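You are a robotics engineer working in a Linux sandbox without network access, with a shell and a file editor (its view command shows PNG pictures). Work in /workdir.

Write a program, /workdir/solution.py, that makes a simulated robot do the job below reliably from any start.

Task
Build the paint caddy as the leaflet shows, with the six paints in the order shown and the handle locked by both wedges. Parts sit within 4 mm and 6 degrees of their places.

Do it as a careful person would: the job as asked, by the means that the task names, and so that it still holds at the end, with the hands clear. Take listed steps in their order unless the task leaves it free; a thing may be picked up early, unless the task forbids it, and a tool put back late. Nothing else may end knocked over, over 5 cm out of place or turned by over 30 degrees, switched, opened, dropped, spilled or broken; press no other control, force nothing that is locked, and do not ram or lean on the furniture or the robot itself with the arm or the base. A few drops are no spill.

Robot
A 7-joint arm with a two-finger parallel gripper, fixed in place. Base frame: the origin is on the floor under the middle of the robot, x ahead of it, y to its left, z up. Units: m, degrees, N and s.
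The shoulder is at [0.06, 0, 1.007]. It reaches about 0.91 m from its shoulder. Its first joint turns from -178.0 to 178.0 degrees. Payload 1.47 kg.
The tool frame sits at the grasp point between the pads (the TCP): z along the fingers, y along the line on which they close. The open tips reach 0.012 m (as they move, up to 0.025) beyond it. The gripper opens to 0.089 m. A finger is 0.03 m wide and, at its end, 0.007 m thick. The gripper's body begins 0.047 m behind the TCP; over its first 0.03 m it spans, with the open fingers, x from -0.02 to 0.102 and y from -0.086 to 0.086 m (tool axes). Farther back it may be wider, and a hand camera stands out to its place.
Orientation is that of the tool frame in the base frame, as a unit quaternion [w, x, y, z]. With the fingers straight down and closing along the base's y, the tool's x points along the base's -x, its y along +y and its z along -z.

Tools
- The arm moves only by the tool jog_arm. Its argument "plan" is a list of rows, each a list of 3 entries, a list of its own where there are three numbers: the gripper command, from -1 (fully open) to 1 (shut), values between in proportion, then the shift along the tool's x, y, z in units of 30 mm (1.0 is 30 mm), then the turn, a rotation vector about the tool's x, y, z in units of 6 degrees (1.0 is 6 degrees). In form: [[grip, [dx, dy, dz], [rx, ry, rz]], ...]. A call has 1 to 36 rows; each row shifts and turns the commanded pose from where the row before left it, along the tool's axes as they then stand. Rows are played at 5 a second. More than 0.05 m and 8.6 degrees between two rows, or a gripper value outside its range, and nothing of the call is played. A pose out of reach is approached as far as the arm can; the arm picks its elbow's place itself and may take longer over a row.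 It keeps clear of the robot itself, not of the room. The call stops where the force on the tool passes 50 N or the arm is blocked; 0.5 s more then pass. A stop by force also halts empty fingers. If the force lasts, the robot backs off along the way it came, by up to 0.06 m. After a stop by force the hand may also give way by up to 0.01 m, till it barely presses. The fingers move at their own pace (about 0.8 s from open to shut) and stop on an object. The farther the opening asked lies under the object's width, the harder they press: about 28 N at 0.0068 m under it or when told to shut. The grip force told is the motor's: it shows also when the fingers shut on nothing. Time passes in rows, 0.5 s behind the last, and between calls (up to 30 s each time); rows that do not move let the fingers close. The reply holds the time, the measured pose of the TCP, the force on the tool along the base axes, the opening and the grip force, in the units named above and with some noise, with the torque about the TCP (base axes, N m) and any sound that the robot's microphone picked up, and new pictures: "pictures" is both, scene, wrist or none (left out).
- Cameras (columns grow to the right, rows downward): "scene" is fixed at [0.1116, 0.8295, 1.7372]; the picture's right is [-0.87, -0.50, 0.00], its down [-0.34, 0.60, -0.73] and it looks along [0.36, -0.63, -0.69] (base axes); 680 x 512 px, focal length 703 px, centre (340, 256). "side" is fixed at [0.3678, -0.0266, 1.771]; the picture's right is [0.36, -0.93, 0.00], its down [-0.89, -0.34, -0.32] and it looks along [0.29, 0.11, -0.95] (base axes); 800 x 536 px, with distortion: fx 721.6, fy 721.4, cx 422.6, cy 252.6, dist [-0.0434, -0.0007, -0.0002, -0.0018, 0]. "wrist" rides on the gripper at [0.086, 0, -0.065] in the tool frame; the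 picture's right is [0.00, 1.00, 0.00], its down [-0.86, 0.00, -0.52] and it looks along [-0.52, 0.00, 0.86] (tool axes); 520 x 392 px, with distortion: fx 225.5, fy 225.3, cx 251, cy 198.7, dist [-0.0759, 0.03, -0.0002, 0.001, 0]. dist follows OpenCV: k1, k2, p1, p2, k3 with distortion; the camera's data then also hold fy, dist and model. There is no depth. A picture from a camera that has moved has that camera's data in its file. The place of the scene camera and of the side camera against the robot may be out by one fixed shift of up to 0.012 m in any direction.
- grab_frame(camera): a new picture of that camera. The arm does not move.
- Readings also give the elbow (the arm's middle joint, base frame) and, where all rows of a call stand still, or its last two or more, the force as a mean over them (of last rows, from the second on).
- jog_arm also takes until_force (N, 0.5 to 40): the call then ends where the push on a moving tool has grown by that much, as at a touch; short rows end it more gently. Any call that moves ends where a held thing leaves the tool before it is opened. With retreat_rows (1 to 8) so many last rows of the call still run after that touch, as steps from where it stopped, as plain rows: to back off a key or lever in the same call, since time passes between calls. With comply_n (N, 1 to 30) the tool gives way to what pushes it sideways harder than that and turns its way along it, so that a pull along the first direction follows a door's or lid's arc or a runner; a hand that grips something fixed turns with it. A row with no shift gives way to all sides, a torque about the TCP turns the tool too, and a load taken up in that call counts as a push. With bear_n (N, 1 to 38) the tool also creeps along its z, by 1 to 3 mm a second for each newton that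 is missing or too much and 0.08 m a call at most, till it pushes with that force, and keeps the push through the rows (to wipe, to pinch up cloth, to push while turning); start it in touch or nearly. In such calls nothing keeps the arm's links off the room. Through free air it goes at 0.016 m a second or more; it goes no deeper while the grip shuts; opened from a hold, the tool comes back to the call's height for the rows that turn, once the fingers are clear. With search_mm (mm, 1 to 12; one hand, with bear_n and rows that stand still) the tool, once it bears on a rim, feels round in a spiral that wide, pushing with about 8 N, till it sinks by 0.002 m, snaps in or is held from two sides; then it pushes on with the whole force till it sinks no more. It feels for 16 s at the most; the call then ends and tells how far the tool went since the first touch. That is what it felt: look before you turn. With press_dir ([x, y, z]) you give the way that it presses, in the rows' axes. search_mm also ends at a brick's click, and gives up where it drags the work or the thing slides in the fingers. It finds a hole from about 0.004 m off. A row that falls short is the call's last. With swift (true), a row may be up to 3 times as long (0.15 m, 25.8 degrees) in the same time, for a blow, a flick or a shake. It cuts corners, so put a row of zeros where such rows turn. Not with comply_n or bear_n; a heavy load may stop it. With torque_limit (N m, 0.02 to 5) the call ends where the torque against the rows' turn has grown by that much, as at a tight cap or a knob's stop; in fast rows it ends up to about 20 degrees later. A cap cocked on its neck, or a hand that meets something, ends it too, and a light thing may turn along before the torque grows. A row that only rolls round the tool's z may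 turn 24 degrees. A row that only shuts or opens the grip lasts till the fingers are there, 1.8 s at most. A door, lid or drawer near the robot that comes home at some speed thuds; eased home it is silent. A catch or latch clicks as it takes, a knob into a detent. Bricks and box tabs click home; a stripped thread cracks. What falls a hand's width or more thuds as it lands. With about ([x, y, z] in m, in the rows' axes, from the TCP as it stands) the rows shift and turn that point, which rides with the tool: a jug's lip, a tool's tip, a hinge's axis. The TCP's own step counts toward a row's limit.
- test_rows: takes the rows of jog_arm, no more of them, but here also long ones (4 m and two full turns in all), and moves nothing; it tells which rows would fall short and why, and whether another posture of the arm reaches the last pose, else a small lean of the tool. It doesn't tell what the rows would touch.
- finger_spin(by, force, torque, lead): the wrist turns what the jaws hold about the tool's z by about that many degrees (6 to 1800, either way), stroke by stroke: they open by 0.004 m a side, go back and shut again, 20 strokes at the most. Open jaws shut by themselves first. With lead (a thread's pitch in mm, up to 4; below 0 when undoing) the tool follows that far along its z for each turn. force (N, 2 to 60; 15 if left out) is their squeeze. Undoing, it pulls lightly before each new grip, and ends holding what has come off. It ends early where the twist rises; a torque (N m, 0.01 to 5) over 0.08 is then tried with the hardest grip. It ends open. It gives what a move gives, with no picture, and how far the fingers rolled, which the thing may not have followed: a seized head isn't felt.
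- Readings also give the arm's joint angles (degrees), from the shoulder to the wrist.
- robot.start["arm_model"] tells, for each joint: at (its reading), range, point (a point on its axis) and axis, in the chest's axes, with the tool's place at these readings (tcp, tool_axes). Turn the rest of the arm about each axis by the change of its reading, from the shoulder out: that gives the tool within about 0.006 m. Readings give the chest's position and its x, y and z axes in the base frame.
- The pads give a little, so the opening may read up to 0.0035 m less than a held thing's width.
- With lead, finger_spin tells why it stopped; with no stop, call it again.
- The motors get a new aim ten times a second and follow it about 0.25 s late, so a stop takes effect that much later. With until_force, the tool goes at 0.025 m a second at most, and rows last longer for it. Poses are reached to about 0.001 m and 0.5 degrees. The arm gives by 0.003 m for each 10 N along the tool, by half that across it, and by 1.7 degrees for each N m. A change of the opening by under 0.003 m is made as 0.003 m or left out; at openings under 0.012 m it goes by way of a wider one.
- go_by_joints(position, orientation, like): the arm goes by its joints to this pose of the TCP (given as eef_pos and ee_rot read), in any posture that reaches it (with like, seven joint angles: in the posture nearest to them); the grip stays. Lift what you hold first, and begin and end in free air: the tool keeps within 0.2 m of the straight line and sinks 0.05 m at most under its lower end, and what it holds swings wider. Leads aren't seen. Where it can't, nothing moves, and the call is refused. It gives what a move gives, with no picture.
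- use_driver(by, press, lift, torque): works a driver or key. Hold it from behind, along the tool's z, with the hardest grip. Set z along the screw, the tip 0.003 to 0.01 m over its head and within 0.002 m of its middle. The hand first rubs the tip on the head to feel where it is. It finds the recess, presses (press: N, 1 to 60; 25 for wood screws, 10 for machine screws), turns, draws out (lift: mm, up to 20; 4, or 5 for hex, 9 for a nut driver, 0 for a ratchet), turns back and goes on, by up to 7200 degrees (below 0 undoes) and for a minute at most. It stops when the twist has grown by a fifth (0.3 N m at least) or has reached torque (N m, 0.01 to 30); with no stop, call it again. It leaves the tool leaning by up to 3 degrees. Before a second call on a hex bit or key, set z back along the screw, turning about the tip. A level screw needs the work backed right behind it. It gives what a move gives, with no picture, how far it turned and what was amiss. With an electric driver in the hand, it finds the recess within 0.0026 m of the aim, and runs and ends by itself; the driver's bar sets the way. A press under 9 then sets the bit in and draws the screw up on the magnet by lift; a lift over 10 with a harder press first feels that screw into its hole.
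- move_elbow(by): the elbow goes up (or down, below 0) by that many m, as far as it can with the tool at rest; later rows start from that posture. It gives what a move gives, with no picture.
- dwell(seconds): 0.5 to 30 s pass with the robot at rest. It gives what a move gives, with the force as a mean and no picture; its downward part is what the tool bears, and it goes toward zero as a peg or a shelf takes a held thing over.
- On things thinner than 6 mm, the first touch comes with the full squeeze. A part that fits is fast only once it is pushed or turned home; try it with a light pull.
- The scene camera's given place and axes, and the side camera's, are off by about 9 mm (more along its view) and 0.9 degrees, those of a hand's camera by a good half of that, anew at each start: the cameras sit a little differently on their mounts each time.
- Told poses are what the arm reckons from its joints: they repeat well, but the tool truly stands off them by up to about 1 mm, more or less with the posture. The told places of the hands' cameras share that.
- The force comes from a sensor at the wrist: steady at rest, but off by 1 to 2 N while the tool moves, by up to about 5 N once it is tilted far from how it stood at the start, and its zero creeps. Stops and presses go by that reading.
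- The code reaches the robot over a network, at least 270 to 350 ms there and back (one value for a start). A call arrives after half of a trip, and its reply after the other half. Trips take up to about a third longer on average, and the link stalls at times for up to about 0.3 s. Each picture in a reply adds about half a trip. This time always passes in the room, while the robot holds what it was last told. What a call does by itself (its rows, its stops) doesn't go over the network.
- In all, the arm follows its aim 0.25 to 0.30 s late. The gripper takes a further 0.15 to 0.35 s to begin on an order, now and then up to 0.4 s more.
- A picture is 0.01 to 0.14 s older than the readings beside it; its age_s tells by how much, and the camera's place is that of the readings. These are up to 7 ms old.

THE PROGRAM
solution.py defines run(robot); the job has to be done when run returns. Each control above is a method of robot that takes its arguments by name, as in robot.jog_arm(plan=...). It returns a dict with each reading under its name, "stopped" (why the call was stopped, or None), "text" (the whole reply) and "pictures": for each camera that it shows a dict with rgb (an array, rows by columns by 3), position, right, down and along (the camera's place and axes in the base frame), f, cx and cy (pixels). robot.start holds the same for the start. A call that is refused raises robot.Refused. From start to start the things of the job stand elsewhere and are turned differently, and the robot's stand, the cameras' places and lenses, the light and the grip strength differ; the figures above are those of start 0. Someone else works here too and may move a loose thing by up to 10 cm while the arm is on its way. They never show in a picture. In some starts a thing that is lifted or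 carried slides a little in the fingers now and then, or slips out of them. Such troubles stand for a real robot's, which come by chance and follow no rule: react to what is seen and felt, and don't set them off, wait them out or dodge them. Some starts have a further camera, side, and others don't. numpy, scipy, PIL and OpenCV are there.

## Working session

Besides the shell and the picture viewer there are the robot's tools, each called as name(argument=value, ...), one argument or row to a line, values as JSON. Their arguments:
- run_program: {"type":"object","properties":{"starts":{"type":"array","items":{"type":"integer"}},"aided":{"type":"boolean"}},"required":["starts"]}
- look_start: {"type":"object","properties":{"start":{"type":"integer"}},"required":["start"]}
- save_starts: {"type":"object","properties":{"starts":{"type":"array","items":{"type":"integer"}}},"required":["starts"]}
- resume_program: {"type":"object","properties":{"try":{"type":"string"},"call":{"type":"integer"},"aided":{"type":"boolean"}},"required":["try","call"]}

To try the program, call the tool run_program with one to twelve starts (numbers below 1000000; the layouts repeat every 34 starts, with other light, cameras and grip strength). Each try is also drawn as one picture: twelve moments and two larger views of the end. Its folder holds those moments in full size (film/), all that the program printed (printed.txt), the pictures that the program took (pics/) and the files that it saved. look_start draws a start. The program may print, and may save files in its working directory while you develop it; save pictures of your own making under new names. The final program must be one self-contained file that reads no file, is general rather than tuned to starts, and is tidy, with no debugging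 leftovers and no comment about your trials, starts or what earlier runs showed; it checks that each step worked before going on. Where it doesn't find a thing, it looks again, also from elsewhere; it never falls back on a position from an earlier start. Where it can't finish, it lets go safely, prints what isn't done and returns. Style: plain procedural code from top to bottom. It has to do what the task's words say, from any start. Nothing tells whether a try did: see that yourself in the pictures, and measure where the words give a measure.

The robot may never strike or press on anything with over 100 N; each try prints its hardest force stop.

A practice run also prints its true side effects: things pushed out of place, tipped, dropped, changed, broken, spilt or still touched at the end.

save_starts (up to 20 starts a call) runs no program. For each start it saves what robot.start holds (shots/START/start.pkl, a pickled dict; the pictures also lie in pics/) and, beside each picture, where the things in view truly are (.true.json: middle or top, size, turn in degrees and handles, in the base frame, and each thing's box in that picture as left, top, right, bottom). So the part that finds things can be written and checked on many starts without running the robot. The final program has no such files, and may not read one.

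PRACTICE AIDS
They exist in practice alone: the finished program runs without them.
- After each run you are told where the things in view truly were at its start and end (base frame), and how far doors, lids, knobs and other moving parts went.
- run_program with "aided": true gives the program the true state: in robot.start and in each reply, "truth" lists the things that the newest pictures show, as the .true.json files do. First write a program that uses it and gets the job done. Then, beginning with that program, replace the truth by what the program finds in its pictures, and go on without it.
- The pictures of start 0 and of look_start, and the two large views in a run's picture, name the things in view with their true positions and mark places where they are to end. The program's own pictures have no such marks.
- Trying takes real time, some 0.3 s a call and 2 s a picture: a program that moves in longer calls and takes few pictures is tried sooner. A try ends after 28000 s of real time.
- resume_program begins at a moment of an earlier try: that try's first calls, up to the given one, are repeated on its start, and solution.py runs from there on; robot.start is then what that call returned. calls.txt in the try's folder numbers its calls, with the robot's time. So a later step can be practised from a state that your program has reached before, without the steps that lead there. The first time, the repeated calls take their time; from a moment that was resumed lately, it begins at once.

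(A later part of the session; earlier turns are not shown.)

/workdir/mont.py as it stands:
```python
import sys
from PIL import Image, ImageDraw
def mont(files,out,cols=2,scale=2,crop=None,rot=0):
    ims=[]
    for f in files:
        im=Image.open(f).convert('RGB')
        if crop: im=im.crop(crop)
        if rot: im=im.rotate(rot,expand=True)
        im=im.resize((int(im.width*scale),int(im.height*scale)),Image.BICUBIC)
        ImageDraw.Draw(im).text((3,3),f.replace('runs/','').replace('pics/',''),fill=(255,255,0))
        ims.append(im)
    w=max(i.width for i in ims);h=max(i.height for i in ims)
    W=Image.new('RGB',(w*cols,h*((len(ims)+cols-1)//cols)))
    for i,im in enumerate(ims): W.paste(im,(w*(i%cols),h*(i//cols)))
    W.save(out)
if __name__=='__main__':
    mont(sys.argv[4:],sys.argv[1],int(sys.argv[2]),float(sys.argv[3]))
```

run_program(
  starts=[4],
  aided=true,
)

```text
start 4: the program ran to its end; ended at 126 s after 100 calls; force stops 0; side effects: none; picture: runs/006_start4/film.png
truly, at the start (base frame, m): caddy side middle [0.547, 0.265, 0.774], turned -90.0 degrees; caddy side middle [0.602, 0.265, 0.774], turned -90.0 degrees; caddy divider middle [0.657, 0.265, 0.774], turned -90.0 degrees; bottle deck middle [0.625, -0.245, 0.762], turned -90.0 degrees; sealed red paint middle [0.512, -0.315, 0.799], turned -82.0 degrees; sealed orange paint middle [0.442, -0.175, 0.799], turned -104.0 degrees; sealed yellow paint middle [0.512, -0.245, 0.799], turned -70.0 degrees; sealed green paint middle [0.442, -0.315, 0.799], turned -95.0 degrees; sealed blue paint middle [0.512, -0.175, 0.799], turned -78.0 degrees; sealed purple paint middle [0.442, -0.245, 0.799], turned -108.0 degrees; caddy handle middle [0.452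, 0.01, 0.765], turned -90.0 degrees; handle wedge middle [0.457, 0.225, 0.778], turned -90.0 degrees; handle wedge middle [0.457, 0.3, 0.778], turned -90.0 degrees; caddy base middle [0.592, 0.01, 0.836], turned -90.0 degrees
truly, at the end (base frame, m): caddy side middle [0.547, 0.265, 0.774], turned -90.0 degrees; caddy side middle [0.602, 0.265, 0.774], turned -90.0 degrees; caddy divider middle [0.657, 0.265, 0.774], turned -90.0 degrees; bottle deck middle [0.625, -0.245, 0.762], turned -90.0 degrees; sealed red paint middle [0.512, -0.315, 0.799], turned -82.0 degrees; sealed orange paint middle [0.442, -0.175, 0.799], turned -104.0 degrees; sealed yellow paint middle [0.512, -0.245, 0.799], turned -70.0 degrees; sealed green paint middle [0.442, -0.315, 0.799], turned -95.0 degrees; sealed blue paint middle [0.512, -0.175, 0.799], turned -78.0 degrees; sealed purple paint middle [0.442, -0.245, 0.799], turned -108.0 degrees; caddy handle middle [0.452, 0.01, 0.765], turned -90.0 degrees; handle wedge middle [0.457, 0.225, 0.778], turned -90.0 degrees; handle wedge middle [0.457, 0.3, 0.778], turned -90.0 degrees; paint caddy work board middle [0.547, 0.01, 0.757], turned -90.0 degrees; caddy base middle [0.592, 0.01, 0.836], turned -90.0 degrees
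orce': 0.1, 'joint angles': [-13.5, 17.8, 48.3, 121.1, -10.0, 54.8, 40.5], 'elbow': [0.189, 0.01, 1.2751], "joints allow a turn about the tool's z of": [140.0, -250.0], 'chest position': [0.0001, -0.0001, 1.007], 'chest axes': [[1.0, 0.0, 0.0], [0.0, 1.0, 0.0], [0.0, 0.0, 1.0]], 'truth': [{'name': 'caddy side', 'centre': [0.547, 0.265, 0.774], 'size': [0.171, 0.006, 0.051], 'yaw': -90.0, 'tilt': 0, 'foot_top_z': [0.749, 0.8]}, {'name': 'caddy side', 'centre': [0.602, 0.265, 0.774], 'size': [0.171, 0.006, 0.051], 'yaw': -90.0, 'tilt': 0, 'foot_top_z': [0.749, 0.8]}, {'name': 'caddy divider', 'centre': [0.657, 0.265, 0.774], 'size': [0.171, 0.006, 0.051], 'yaw': -90.0, 'tilt': 0, 'foot_top_z': [0.749, 0.8]}, {'name': 'bottle deck', 'centre': [0.625, -0.245, 0.762], 'size': [0.19, 0.11, 0.006], 'yaw': -90.0, 'tilt': 0, 'foot_top_z': [0.759, 0.765]}, {'name': 'sealed red paint', 'centre': [0.512, -0.315, 0.799], 'size': [0.034, 0.034, 0.1], 'yaw': -82.0, 'tilt': 0, 'foot_top_z': [0.749, 0.848]}, {'name': 'sealed orange paint', 'centre': [0.442, -0.175, 0.799], 'size': [0.034, 0.034, 0.1], 'yaw': -104.0, 'tilt': 0, 'foot_top_z': [0.749, 0.848]}, {'name': 'sealed yellow paint', 'centre': [0.512, -0.245, 0.799], 'size': [0.034, 0.034, 0.1], 'yaw': -70.0, 'tilt': 0, 'foot_top_z': [0.749, 0.848]}, {'name': 'sealed green paint', 'centre': [0.442, -0.315, 0.799], 'size': [0.034, 0.034, 0.1], 'yaw': -95.0, 'tilt': 0, 'foot_top_z': [0.749, 0.848]}, {'name': 'sealed blue paint', 'centre': [0.512, -0.175, 0.799], 'size': [0.034, 0.034, 0.1], 'yaw': -78.0, 'tilt': 0, 'foot_top_z': [0.749, 0.848]}, {'name': 'sealed purple paint', 'centre': [0.442, -0.245, 0.799], 'size': [0.034, 0.034, 0.1], 'yaw': -108.0, 'tilt': 0, 'foot_top_z': [0.749, 0.848]}, {'name': 'caddy handle', 'centre': [0.452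, 0.01, 0.765], 'size': [0.228, 0.018, 0.012], 'yaw': -90.0, 'tilt': 0, 'foot_top_z': [0.759, 0.771]}, {'name': 'handle wedge', 'centre': [0.457, 0.225, 0.778], 'size': [0.006, 0.022, 0.054], 'yaw': -90.0, 'tilt': 0, 'foot_top_z': [0.751, 0.805]}, {'name': 'handle wedge', 'centre': [0.457, 0.3, 0.778], 'size': [0.006, 0.022, 0.054], 'yaw': -90.0, 'tilt': 0, 'foot_top_z': [0.751, 0.805]}, {'name': 'paint caddy work board', 'centre': [0.547, 0.01, 0.757], 'size': [0.76, 0.3, 0.035], 'yaw': -90.0, 'tilt': 0, 'foot_top_z': [0.74, 0.775]}, {'name': 'caddy base', 'centre': [0.592, 0.01, 0.836], 'size': [0.19, 0.11, 0.174], 'yaw': -90.0, 'tilt': 0, 'foot_top_z': [0.749, 0.923]}], 'pictures': {}}
```

```bash
cd /workdir; cut -c1-400 runs/006_start4/printed.txt | head -34 | cut -c1-110;  sed -n 34p runs/006_start4/printed.txt | cut -c1-900; sed -n 35p runs/006_start4/printed.txt | cut -c1-900; ls runs/006_start4/pics/*wrist.png | wc -l
python3 -c "
from mont import *; import glob
f=sorted(glob.glob('runs/006_start4/pics/*wrist.png'))[1:]
mont(f[1:17],'pics/a.png',4,0.95,crop=(0,0,520,330)); mont(f[17:],'pics/b.png',4,0.95,crop=(0,0,520,330))"
```

```text
goto err [-0.3  0.9  0.1] 0.06 2.0 [0.4, -9.1, 1.4, 109.0, -6.0, 80.3, 92.7] [  2.  -9.   0. 109.  -6.  80.  9
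move err mm [-0.2 -0.   0.4] deg 0.12 6.7 [-8.5, 15.0, -6.9, 97.1, -4.4, 66.4, 76.6]
move err mm [ 0.2 -0.  -0.5] deg 0.19 10.1 [-10.6, 26.3, -7.5, 94.5, -2.9, 57.6, 74.3]
move err mm [-0.3 -0.7 -0.5] deg 0.45 13.6 [-11.6, 0.5, -10.5, 126.0, -7.4, 51.3, 71.9]
move err mm [ 1.3 -1.2  0.9] deg 0.26 18.2 [2.0, -6.6, 5.7, 127.5, -6.0, 60.1, 100.5]
move err mm [-0.3 -0.4 -0.2] deg 0.44 21.6 [1.8, 12.9, 5.1, 101.1, -7.5, 67.2, 100.1]
move err mm [0.9 0.5 1.2] deg 0.42 25.4 [0.9, 16.5, 5.8, 108.2, -2.5, 55.3, 97.7]
move err mm [-0.2  0.3  1.1] deg 0.39 28.5 [1.0, 20.9, 5.4, 111.7, -2.4, 47.3, 97.4]
move err mm [-1.1  0.4 -2.1] deg 0.41 32.0 [1.4, 12.4, 5.1, 100.6, -1.2, 67.5, 97.2]
move err mm [1.2 0.  0.2] deg 0.24 35.6 [5.0, -10.3, 8.5, 133.4, 1.6, 56.8, 102.4]
move err mm [-0.1 -0.6  0.8] deg 0.16 39.1 [6.8, 7.2, 10.8, 140.8, -2.8, 32.3, 109.9]
move err mm [-0.6  0.2 -0.3] deg 0.22 42.4 [14.7, 8.6, 15.5, 130.8, -3.8, 41.2, 122.9]
move err mm [ 0.6 -1.1 -0.3] deg 0.43 45.8 [14.0, -3.3, 15.4, 121.0, 1.4, 62.0, 118.6]
move err mm [ 0.6 -0.1 -0.7] deg 0.18 49.5 [16.1, 25.4, 13.0, 85.2, -11.4, 73.3, 121.6]
move err mm [0.4 0.1 0.9] deg 0.24 52.9 [13.8, 27.9, 13.3, 95.4, -7.7, 57.7, 119.9]
move err mm [-1.1 -0.3 -1.5] deg 0.23 56.4 [12.7, 22.9, 16.3, 76.9, -6.6, 81.4, 118.9]
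move err mm [ 0.3 -0.7  2.1] deg 0.25 61.4 [12.0, 1.9, 27.6, 102.9, -5.0, 70.7, 40.9]
move err mm [ 0.   0.2 -0.5] deg 0.22 66.6 [7.5, 21.1, 31.8, 81.1, -5.9, 76.9, -51.6]
move err mm [-0.  -0.2 -0.5] deg 0.23 70.4 [8.2, 34.4, 28.4, 85.7, -17.1, 64.3, -50.1]
move err mm [-0.  -0.7  0.2] deg 0.33 74.0 [6.4, 19.1, 32.0, 119.2, -14.1, 45.2, -43.2]
move err mm [-1.1  0.6 -0.6] deg 0.51 78.5 [13.6, 31.8, 22.0, 81.1, -31.3, 84.6, -48.3]
move err mm [0.6 0.1 1.1] deg 0.25 82.1 [-4.4, 18.7, 26.7, 91.9, -8.6, 71.6, -66.3]
move err mm [-0.2 -0.2 -1.8] deg 0.28 86.1 [-20.7, 12.4, 18.4, 101.3, -3.8, 66.9, -91.2]
move err mm [ 1.1 -0.5  1.5] deg 0.08 89.9 [-20.0, 17.0, 17.5, 108.1, -6.0, 55.9, -89.8]
move err mm [-0.  -0.1  1.1] deg 0.27 93.0 [-19.2, 21.5, 16.5, 111.8, -8.2, 47.8, -88.1]
move err mm [-0.9 -0.6 -1.6] deg 0.16 96.5 [-20.1, 12.3, 17.8, 101.2, -3.9, 67.2, -91.2]
move err mm [ 0.9 -0.8 -0.1] deg 0.16 100.3 [-31.9, 22.3, 9.9, 86.7, -3.8, 71.5, -111.5]
move err mm [-0.4  0.8 -0.3] deg 0.17 103.9 [-33.1, 35.3, 11.2, 87.1, -7.4, 58.6, -110.0]
move err mm [-0.6  0.7 -1.4] deg 0.25 107.6 [-38.9, 2.6, 12.0, 119.7, -0.6, 57.6, -116.6]
move err mm [-0.3 -0.2  1.4] deg 0.27 112.9 [-30.3, -13.6, 29.1, 123.6, 8.2, 57.5, -5.3]
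move err mm [ 0.3 -0.4 -1. ] deg 0.27 116.1 [-29.9, 6.5, 32.2, 112.6, -3.8, 61.7, 3.9]
move err mm [-0.5  0.7  0.1] deg 0.28 120.2 [-12.0, 0.0, 46.1, 118.9, -0.3, 61.2, 34.4]
move err mm [0.1 0.3 0.3] deg 0.23 123.4 [-13.5, 17.8, 48.3, 121.1, -10.0, 54.8, 40.5]
{'stopped': None, 'text': 'would fall short: row 1 (row 1: the arm is stretched; short by 0.061 m and 15.0 deg
{'stopped': None, 'text': 'would fall short: row 1 (row 1: the arm is stretched; short by 0.061 m and 15.0 degrees; no clear posture reaches the last pose from here; it does with the tool turned by [0.0, -30.0, 0.0] degrees about the base axes)', 'would fall short': 'row 1 (row 1: the arm is stretched; short by 0.061 m and 15.0 degrees; no clear posture reaches the last pose from here; it does with the tool turned by [0.0, -30.0, 0.0] degrees about the base axes)', 'truth': [{'name': 'caddy side', 'centre': [0.547, 0.265, 0.774], 'size': [0.171, 0.006, 0.051], 'yaw': -90.0, 'tilt': 0, 'foot_top_z': [0.749, 0.8]}, {'name': 'caddy side', 'centre': [0.602, 0.265, 0.774], 'size': [0.171, 0.006, 0.051], 'yaw': -90.0, 'tilt': 0, 'foot_top_z': [0.749, 0.8]}, {'name': 'caddy divider', 'centre': [0.657, 0.265, 0.774], 'size': [0.171, 0.006, 0.051], 'yaw': -90.0, 'tilt': 0, 'foot_top_z': [0.749, 0
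{'stopped': None, 'text': "time: 123.4\neef_pos: [0.4371, 0.2603, 0.8494]\nee_rot: [-0.001, 0.997, 0.001, -0.079]\nft_force: [0.0, -0.2, 0.5]\nwrist_torque: [0.04, 0.0, 0.0]\nfinger_gap: 0.0888\ngrip_force: 0.1\njoint angles: [-13.5, 17.8, 48.3, 121.1, -10.0, 54.8, 40.5]\nelbow: [0.189, 0.01, 1.2751]\njoints allow a turn about the tool's z of: [140.0, -250.0]\nchest position: [0.0001, -0.0001, 1.007]\nchest axes: [[1.0, 0.0, 0.0], [0.0, 1.0, 0.0], [0.0, 0.0, 1.0]]", 'time': 123.4, 'eef_pos': [0.4371, 0.2603, 0.8494], 'ee_rot': [-0.001, 0.997, 0.001, -0.079], 'ft_force': [0.0, -0.2, 0.5], 'wrist_torque': [0.04, 0.0, 0.0], 'finger_gap': 0.0888, 'grip_force': 0.1, 'joint angles': [-13.5, 17.8, 48.3, 121.1, -10.0, 54.8, 40.5], 'elbow': [0.189, 0.01, 1.2751], "joints allow a turn about the tool's z of": [140.0, -250.0], 'chest position': [0.0001, -0.0001, 1.007], 'chest axes': [[1.0, 0.0, 0.0
34
```

View /workdir/pics/a.png

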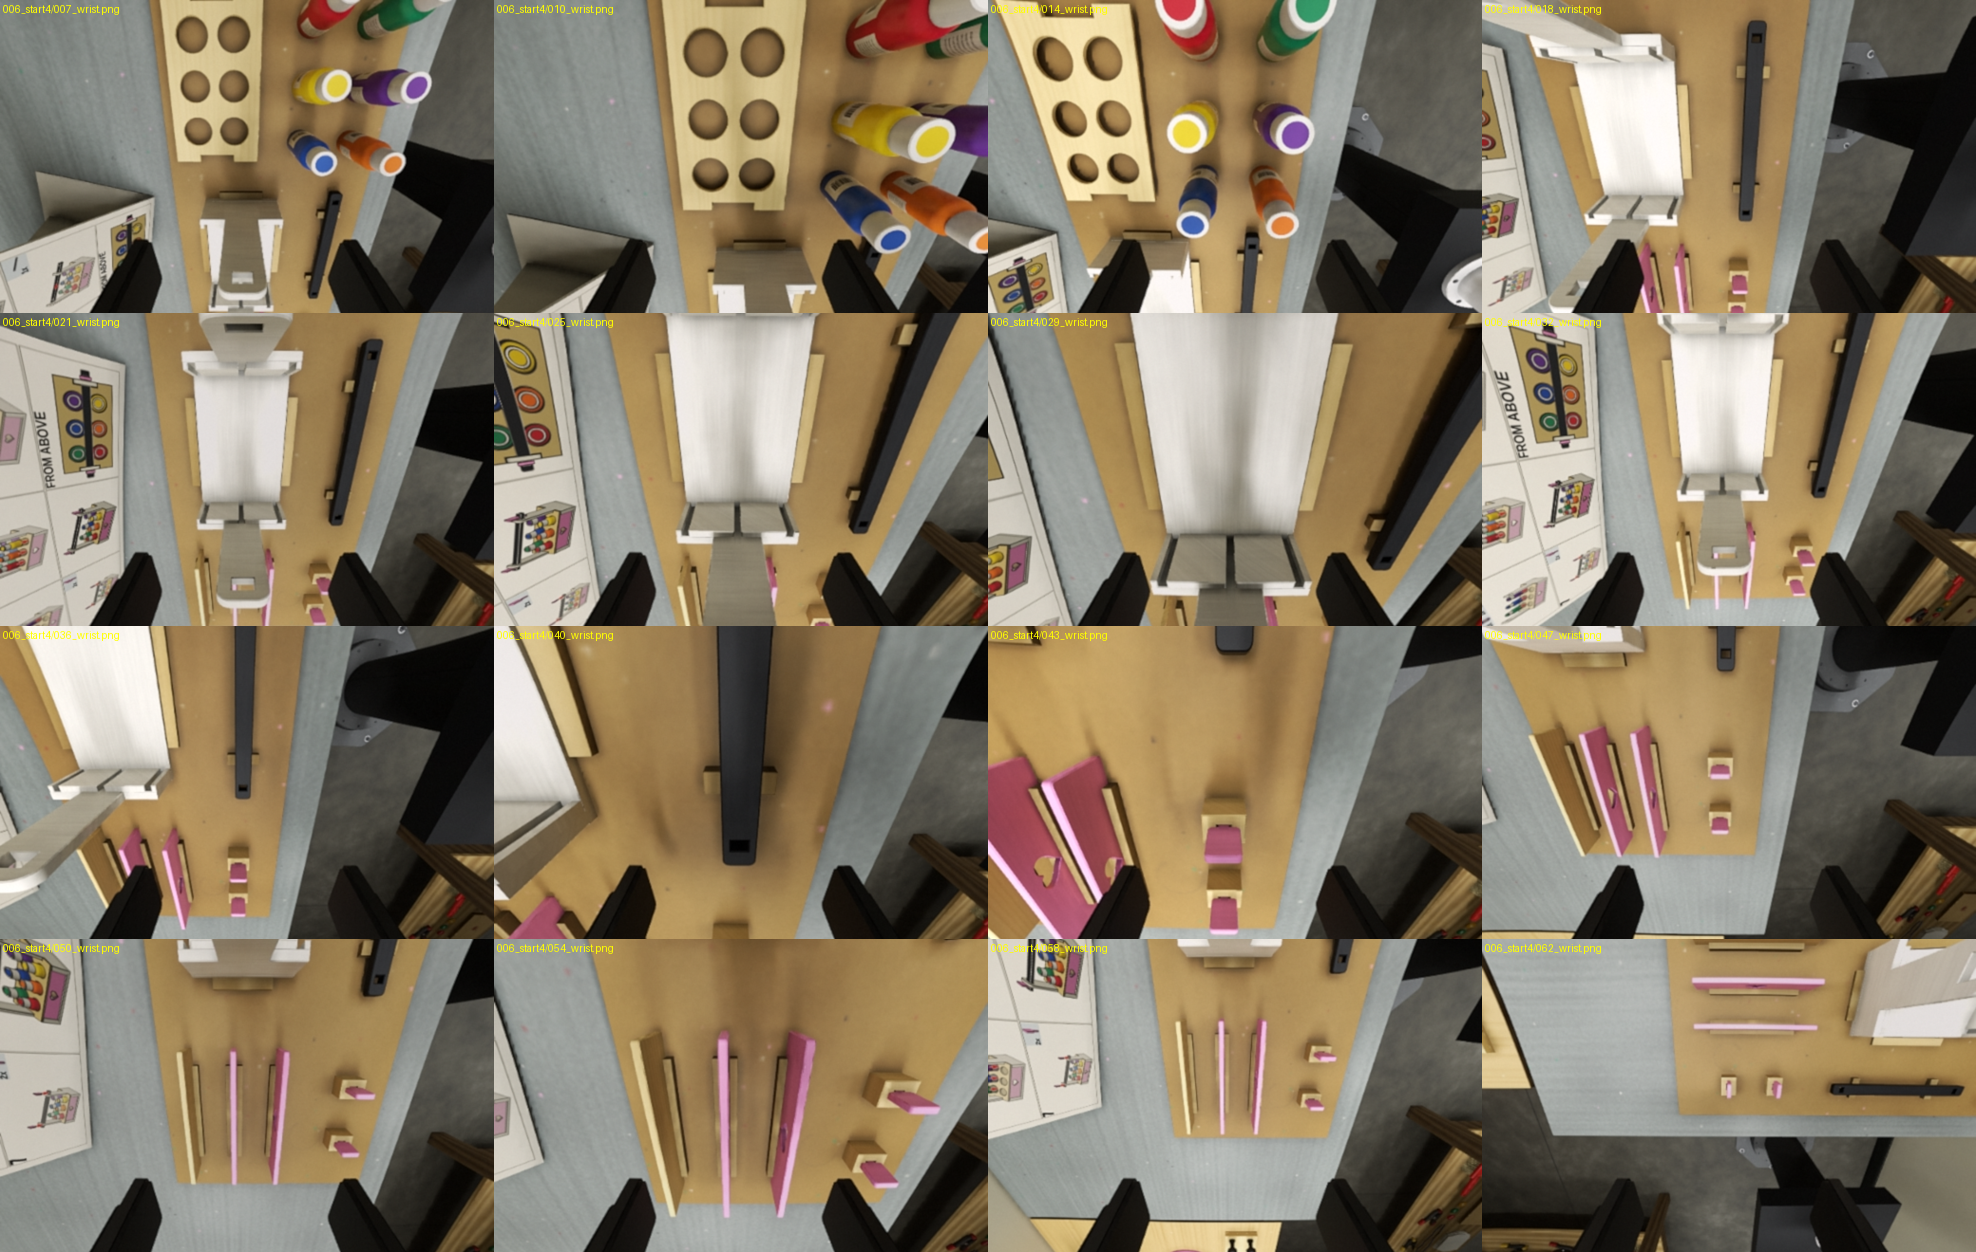

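View /workdir/pics/b.png

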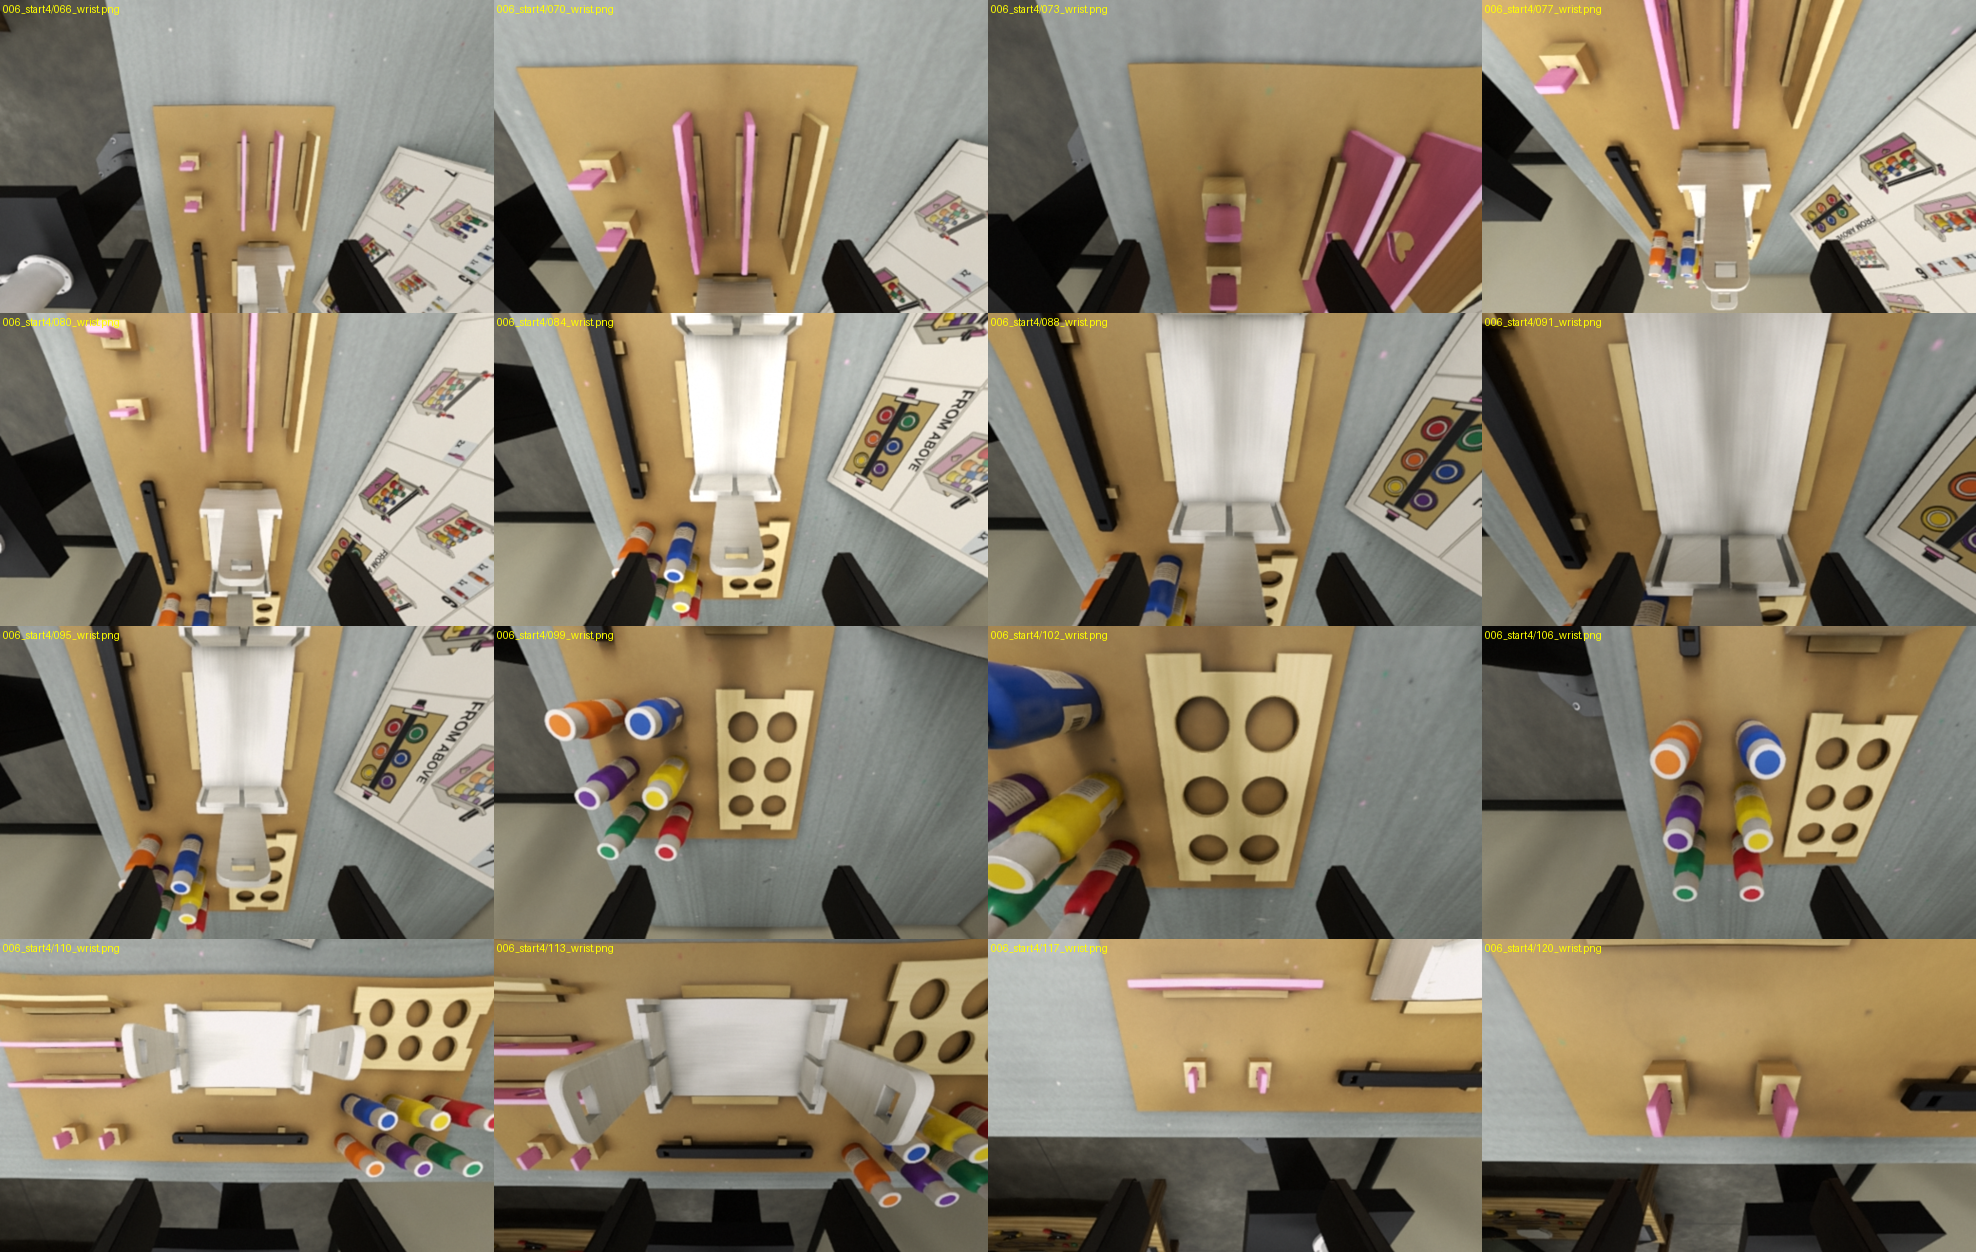

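```bash
cd /workdir; cat > meas.py <<'E'
import numpy as np, json, glob, cv2
from scipy.spatial.transform import Rotation as Rot
from scipy.optimize import least_squares
np.set_printoptions(precision=2,suppress=True,linewidth=160)
def load(f):
    j=json.load(open(f.replace('.png','.json'))); im=cv2.imread(f)[:,:,::-1]
    R=np.array([j['right'],j['down'],j['along']]).T; u,_,vt=np.linalg.svd(R)
    return dict(name=f[-13:-10],rgb=im,img=cv2.GaussianBlur(im.astype(np.float32),(0,0),0.6),R=u@vt,c=1000*np.array(j['position']),f=np.array([j['f'],j.get('fy',j['f'])]),pp=np.array([j['cx'],j['cy']]),d=np.array(j.get('dist',[0]*5)))
def cam(v,k):
    return v['c']+v['R']@k[:3], v['R']@Rot.from_rotvec(np.radians(k[3:6])).as_matrix()
def proj(v,k,P):
    c,R=cam(v,k); q=(P-c)@R; z=np.maximum(q[:,2],1); x=q[:,0]/z;y=q[:,1]/z; r=np.minimum(x*x+y*y,3); d=v['d']
    g=1+(d[0]+k[9]/100)*r+d[1]*r*r
    return np.c_[x*g+2*d[2]*x*y+d[3]*(r+2*x*x),y*g+d[2]*(r+2*y*y)+2*d[3]*x*y]*v['f']*(1+k[6]/100)+v['pp']+k[7:9]
def samp(img,uv):
    s=uv.shape[:-1]; uv=uv.reshape(-1,2).astype(np.float32)
    from scipy.ndimage import map_coordinates
    return np.stack([map_coordinates(img[:,:,i],[uv[:,1],uv[:,0]],order=1,mode='nearest') for i in range(3)],-1).reshape(*s,3)
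def boxedges(lo,hi,step=6,which='tvb'):
    lo=np.array(lo,float);hi=np.array(hi,float);P=[];T=[]
    for a in range(3):
        b,c=[i for i in range(3) if i!=a]
        n=max(1,int((hi[a]-lo[a])/step))
        for u in (lo[b],hi[b]):
            for w in (lo[c],hi[c]):
                kind='v' if a==2 else ('t' if w==hi[2] else 'b')
                if kind not in which: continue
                p=np.zeros((n,3));p[:,a]=lo[a]+(np.arange(n)+.5)/n*(hi[a]-lo[a]);p[:,b]=u;p[:,c]=w
                P.append(p);T.append(np.tile(np.eye(3)[a],(n,1)))
    return np.concatenate(P),np.concatenate(T)
def hidden(c,P,boxes):
    D=c-P; D=D/np.linalg.norm(D,axis=1)[:,None]; D[np.abs(D)<1e-9]=1e-9; h=np.zeros(len(P),bool)
    for lo,hi in boxes:
        t1=(np.array(lo)+.05-P)/D;t2=(np.array(hi)-.05-P)/D
        tn=np.minimum(t1,t2).max(1);tf=np.maximum(t1,t2).min(1)
        h|=(tf>np.maximum(tn,0))
    return h
def search(v,k,P,T,rad):
    uv=proj(v,k,P);t=proj(v,k,P+T)-uv;L=np.linalg.norm(t,axis=1);t/=L[:,None]+1e-9;n=np.c_[-t[:,1],t[:,0]]
    s=np.arange(-rad-1,rad+1.01,0.5)
    pr=sum(samp(v['img'],uv[:,None]+s[None,:,None]*n[:,None]+o*t[:,None]) for o in(-1,0,1))/3
    g=np.linalg.norm(pr[:,2:]-pr[:,:-2],axis=2); s=s[1:-1]
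    pk=(g[:,1:-1]>=g[:,:-2])&(g[:,1:-1]>g[:,2:])
    sc=pk*g[:,1:-1]*np.exp(-(s[1:-1]/rad)**2)
    i=sc.argmax(1)+1;r=np.arange(len(P));a,b,c=g[r,i-1],g[r,i],g[r,i+1]
    off=s[i]+0.25*(a-c)/np.minimum(a-2*b+c,-1e-6)
    ok=(sc.max(1)>8)&(L>0.2)
    return uv+off[:,None]*n,n,ok
def inview(v,k,P):
    uv=proj(v,k,P);c,R=cam(v,k);q=(P-c)@R
    ok=(q[:,2]>20)&(uv[:,0]>6)&(uv[:,0]<514)&(uv[:,1]>6)&(uv[:,1]<365)&(np.hypot(q[:,0],q[:,1])<1.7*q[:,2])
    ok&=~((uv[:,1]>232)&(np.abs(uv[:,0]-v['pp'][0])>72))
    return ok
def rect(v,k,o,a,b,ra,rb,res=0.2):
    A,B=np.meshgrid(np.arange(ra[0],ra[1],res),np.arange(rb[0],rb[1],res))
    P=np.array(o)+A.reshape(-1,1)*np.array(a)+B.reshape(-1,1)*np.array(b)
    uv=proj(v,k,P).reshape(*A.shape,2).astype(np.float32)
    im=cv2.remap(np.ascontiguousarray(v['rgb']),uv[...,0],uv[...,1],cv2.INTER_CUBIC)
    im=cv2.copyMakeBorder(im,18,4,30,4,cv2.BORDER_CONSTANT,value=(0,0,0))
    for x in range(int(np.ceil(ra[0]/5))*5,int(ra[1]),5):
        px=30+int(round((x-ra[0])/res)); cv2.line(im,(px,12),(px,18),(255,255,0))
        if x%10==0: cv2.putText(im,str(x),(px-10,10),0,0.35,(255,255,0))
        for y in range(int(np.ceil(rb[0]/5))*5,int(rb[1]),5):
            py=18+int(round((y-rb[0])/res)); im[py,px-1:px+2]=(0,0,255); im[py-1:py+2,px]=(0,0,255)
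    for y in range(int(np.ceil(rb[0]/10))*10,int(rb[1]),10):
        py=18+int(round((y-rb[0])/res)); cv2.putText(im,str(y),(0,py+4),0,0.35,(255,255,0))
    cv2.putText(im,v['name'],(34,32),0,0.4,(255,0,0))
    return im
def tile(ims,cols,out):
    h=max(i.shape[0] for i in ims);w=max(i.shape[1] for i in ims)
    W=np.zeros((h*((len(ims)+cols-1)//cols),w*cols,3),np.uint8)
    for i,m in enumerate(ims): W[h*(i//cols):h*(i//cols)+m.shape[0],w*(i%cols):w*(i%cols)+m.shape[1]]=m
    cv2.imwrite(out,W[:,:,::-1])
E
cat > cal1.py <<'E'
from meas import *
import sys
run,O=sys.argv[1],np.array([float(sys.argv[2]),float(sys.argv[3]),749])
V=[load(f) for f in sorted(glob.glob(run+'/pics/*wrist.png'))[1:]]
def bx(c,s): return (np.array(c)-np.array(s)/2,np.array(c)+np.array(s)/2)
boxes=[bx((-45,255,25.5),(6,171,51)),bx((10,255,25.5),(6,171,51)),bx((65,255,25.5),(6,171,51)),bx((33,-255,13),(110,190,6)),bx((-140,0,16),(18,228,12)),bx((-45,0,-2),(300,760,4))]
E=[boxedges(*b,which='t',step=8) for b in boxes]
occ=boxes+[bx((0,s*87,30),(110,18,60)) for s in(-1,1)]+[bx((0,s*90,87),(46,12,174)) for s in(-1,1)]+[bx((x,y,50),(36,36,100)) for x in(-80,-150) for y in (-185,-255,-325)]
P=np.concatenate([e[0] for e in E])+O;T=np.concatenate([e[1] for e in E]); occ=[(a+O,b+O) for a,b in occ]
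k=np.zeros(10); sh=np.zeros(3)
for it,rad in enumerate([10,8,6,4,3,2,2,2]):
    M=[]
    for v in V:
        ok=inview(v,k,P+sh)&~hidden(cam(v,k)[0]-sh,P,occ)
        q,n,g=search(v,k,P[ok]+sh,T[ok],rad); M.append((v,P[ok][g],q[g],n[g]))
    free=it>3
    def res(x): return np.concatenate([((proj(v,x[:10],p+x[10:])-q)*n).sum(1) for v,p,q,n in M]+[x[6:10]*(0.1 if free else 100),x[10:]*(0.1 if free else 100)])
    r=least_squares(res,np.r_[k,sh],loss='cauchy',f_scale=rad/5); k=r.x[:10]; sh=r.x[10:]
    print(rad,k,sh,np.median(np.abs(r.fun)),len(r.fun))
for v,p,q,n in M:
    e=((proj(v,k,p+sh)-q)*n).sum(1); print(v['name'],len(e),round(np.median(np.abs(e)),2),end='; ')
np.save(run+'/k.npy',np.r_[k,sh+O])
E
python3 cal1.py runs/006_start4 592 10; echo; python3 cal1.py runs/004_start3 642 60
```

```text
10 [-3.52 -1.28  2.05 -0.03 -0.01 -0.11 -0.01 -0.47 -0.    0.  ] [ 0.29  0.66 -0.  ] 0.2976631132806713 6427
8 [-3.67 -1.43  2.21 -0.03  0.   -0.11 -0.   -0.42 -0.    0.  ] [ 0.37  0.69 -0.  ] 0.2268714170961382 6351
6 [-3.67 -1.31  2.29  0.   -0.   -0.11 -0.   -0.43 -0.    0.  ] [ 0.39  0.67 -0.  ] 0.20363240164545585 6312
4 [-3.67 -1.16  2.36  0.04 -0.01 -0.11 -0.   -0.46 -0.    0.  ] [ 0.4  0.7 -0. ] 0.17554710144650146 6299
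3 [-3.66 -2.08  3.43  0.16 -0.   -0.11 -0.01 -0.42 -0.78  0.13] [ 0.4   0.71 -1.27] 0.16508137069287634 6286
2 [-3.67 -1.9   3.41  0.16  0.   -0.11 -0.04 -0.4  -0.67  0.13] [ 0.41  0.75 -1.15] 0.16060534914355543 6247
2 [-3.67 -1.87  3.41  0.16 -0.   -0.11 -0.05 -0.41 -0.66  0.13] [ 0.41  0.76 -1.13] 0.16017645233784356 6249
2 [-3.67 -1.88  3.42  0.16 -0.   -0.11 -0.04 -0.41 -0.66  0.13] [ 0.41  0.76 -1.14] 0.15964207370780384 6249
003 321 0.13; 007 195 0.11; 010 118 0.18; 014 182 0.23; 018 228 0.14; 021 282 0.14; 025 172 0.17; 029 58 0.13; 032 274 0.1; 036 162 0.22; 040 52 0.15; 043 67 0.33; 047 200 0.3; 050 239 0.15; 054 188 0.15; 058 251 0.18; 062 248 0.24; 066 404 0.13; 070 236 0.14; 073 101 0.27; 077 223 0.22; 080 292 0.11; 084 217 0.14; 088 141 0.22; 091 48 0.29; 095 214 0.12; 099 136 0.15; 102 104 0.14; 106 120 0.31; 110 384 0.13; 113 156 0.17; 117 158 0.15; 120 71 0.23; 
10 [-4.32 -0.65 -3.74  0.32 -0.29 -0.26  0.   -0.   -3.24  0.  ] [-0. -0.  0.] 0.5572851582645468 1969
8 [-4.66  0.06 -4.68  0.05 -0.28 -0.27  0.   -0.   -1.55  0.  ] [-0. -0.  0.] 0.5145752579676032 2058
6 [-4.65  0.48 -4.96 -0.14 -0.27 -0.29  0.   -0.   -0.36 -0.  ] [-0. -0.  0.] 0.42165178158523664 2060
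4 [-4.82  0.69 -4.86 -0.17 -0.23 -0.29  0.   -0.   -0.   -0.  ] [-0. -0.  0.] 0.3602367502804632 2044
3 [-23.54   0.71  -9.4   -0.34  -0.23  -0.29   1.09  -0.35   0.84  -0.09] [ -1.19 -18.5    1.79] 0.2761291523916072 2032
2 [-40.45  -0.06 -10.43  -0.39  -0.21  -0.29   1.28  -0.36   1.15  -0.07] [ -2.21 -35.37   1.84] 0.2695166278471135 2020
2 [-43.21  -0.14 -10.21  -0.38  -0.21  -0.29   1.22  -0.39   1.1   -0.08] [ -2.28 -38.06   1.81] 0.26818959649939195 2019
2 [-45.88  -0.2  -10.29  -0.4   -0.21  -0.29   1.24  -0.42   1.15  -0.09] [ -2.34 -40.69   1.83] 0.26624181439056116 2020
002 312 0.2; 004 109 0.26; 007 0 nan; 009 294 0.21; 012 319 0.18; 014 250 0.18; 016 145 0.52; 019 112 0.26; 021 190 0.45; 023 143 0.51; 026 139 0.23; 
numpy/_core/fromnumeric.py:3860: RuntimeWarning: Mean of empty slice.
  return _methods._mean(a, axis=axis, dtype=dtype,
numpy/_core/_methods.py:144: RuntimeWarning: invalid value encountered in scalar divide
  ret = ret.dtype.type(ret / rcount)
```

```bash
cd /workdir; cat > r1.py <<'E'
from meas import *
run='runs/006_start4'
V={v['name']:v for v in [load(f) for f in sorted(glob.glob(run+'/pics/*wrist.png'))[1:]]}
kk=np.load(run+'/k.npy');k=kk[:10];O=kk[10:]
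X,Y,Z=np.eye(3)
if __name__=='__main__':
    ims=[rect(V[n],k,O+[0,0,57],X,Y,(-62,62),(68,102),0.16) for n in ('029','025','032','113')]
    ims+=[rect(V[n],k,O+[0,0,57],X,Y,(-62,62),(-102,-68),0.16) for n in ('091','088','021','113')]
    tile(ims,2,'pics/a.png')
    ims=[rect(V[n],k,O+[0,y,0],X,-Z,(-32,32),(-182,-130),0.14) for n,y in (('077',95),('007',-95),('080',95),('032',85),('084',-85),('113',85))]
    tile(ims,3,'pics/b.png')
E
python3 r1.py
```

```text
(no output)
```

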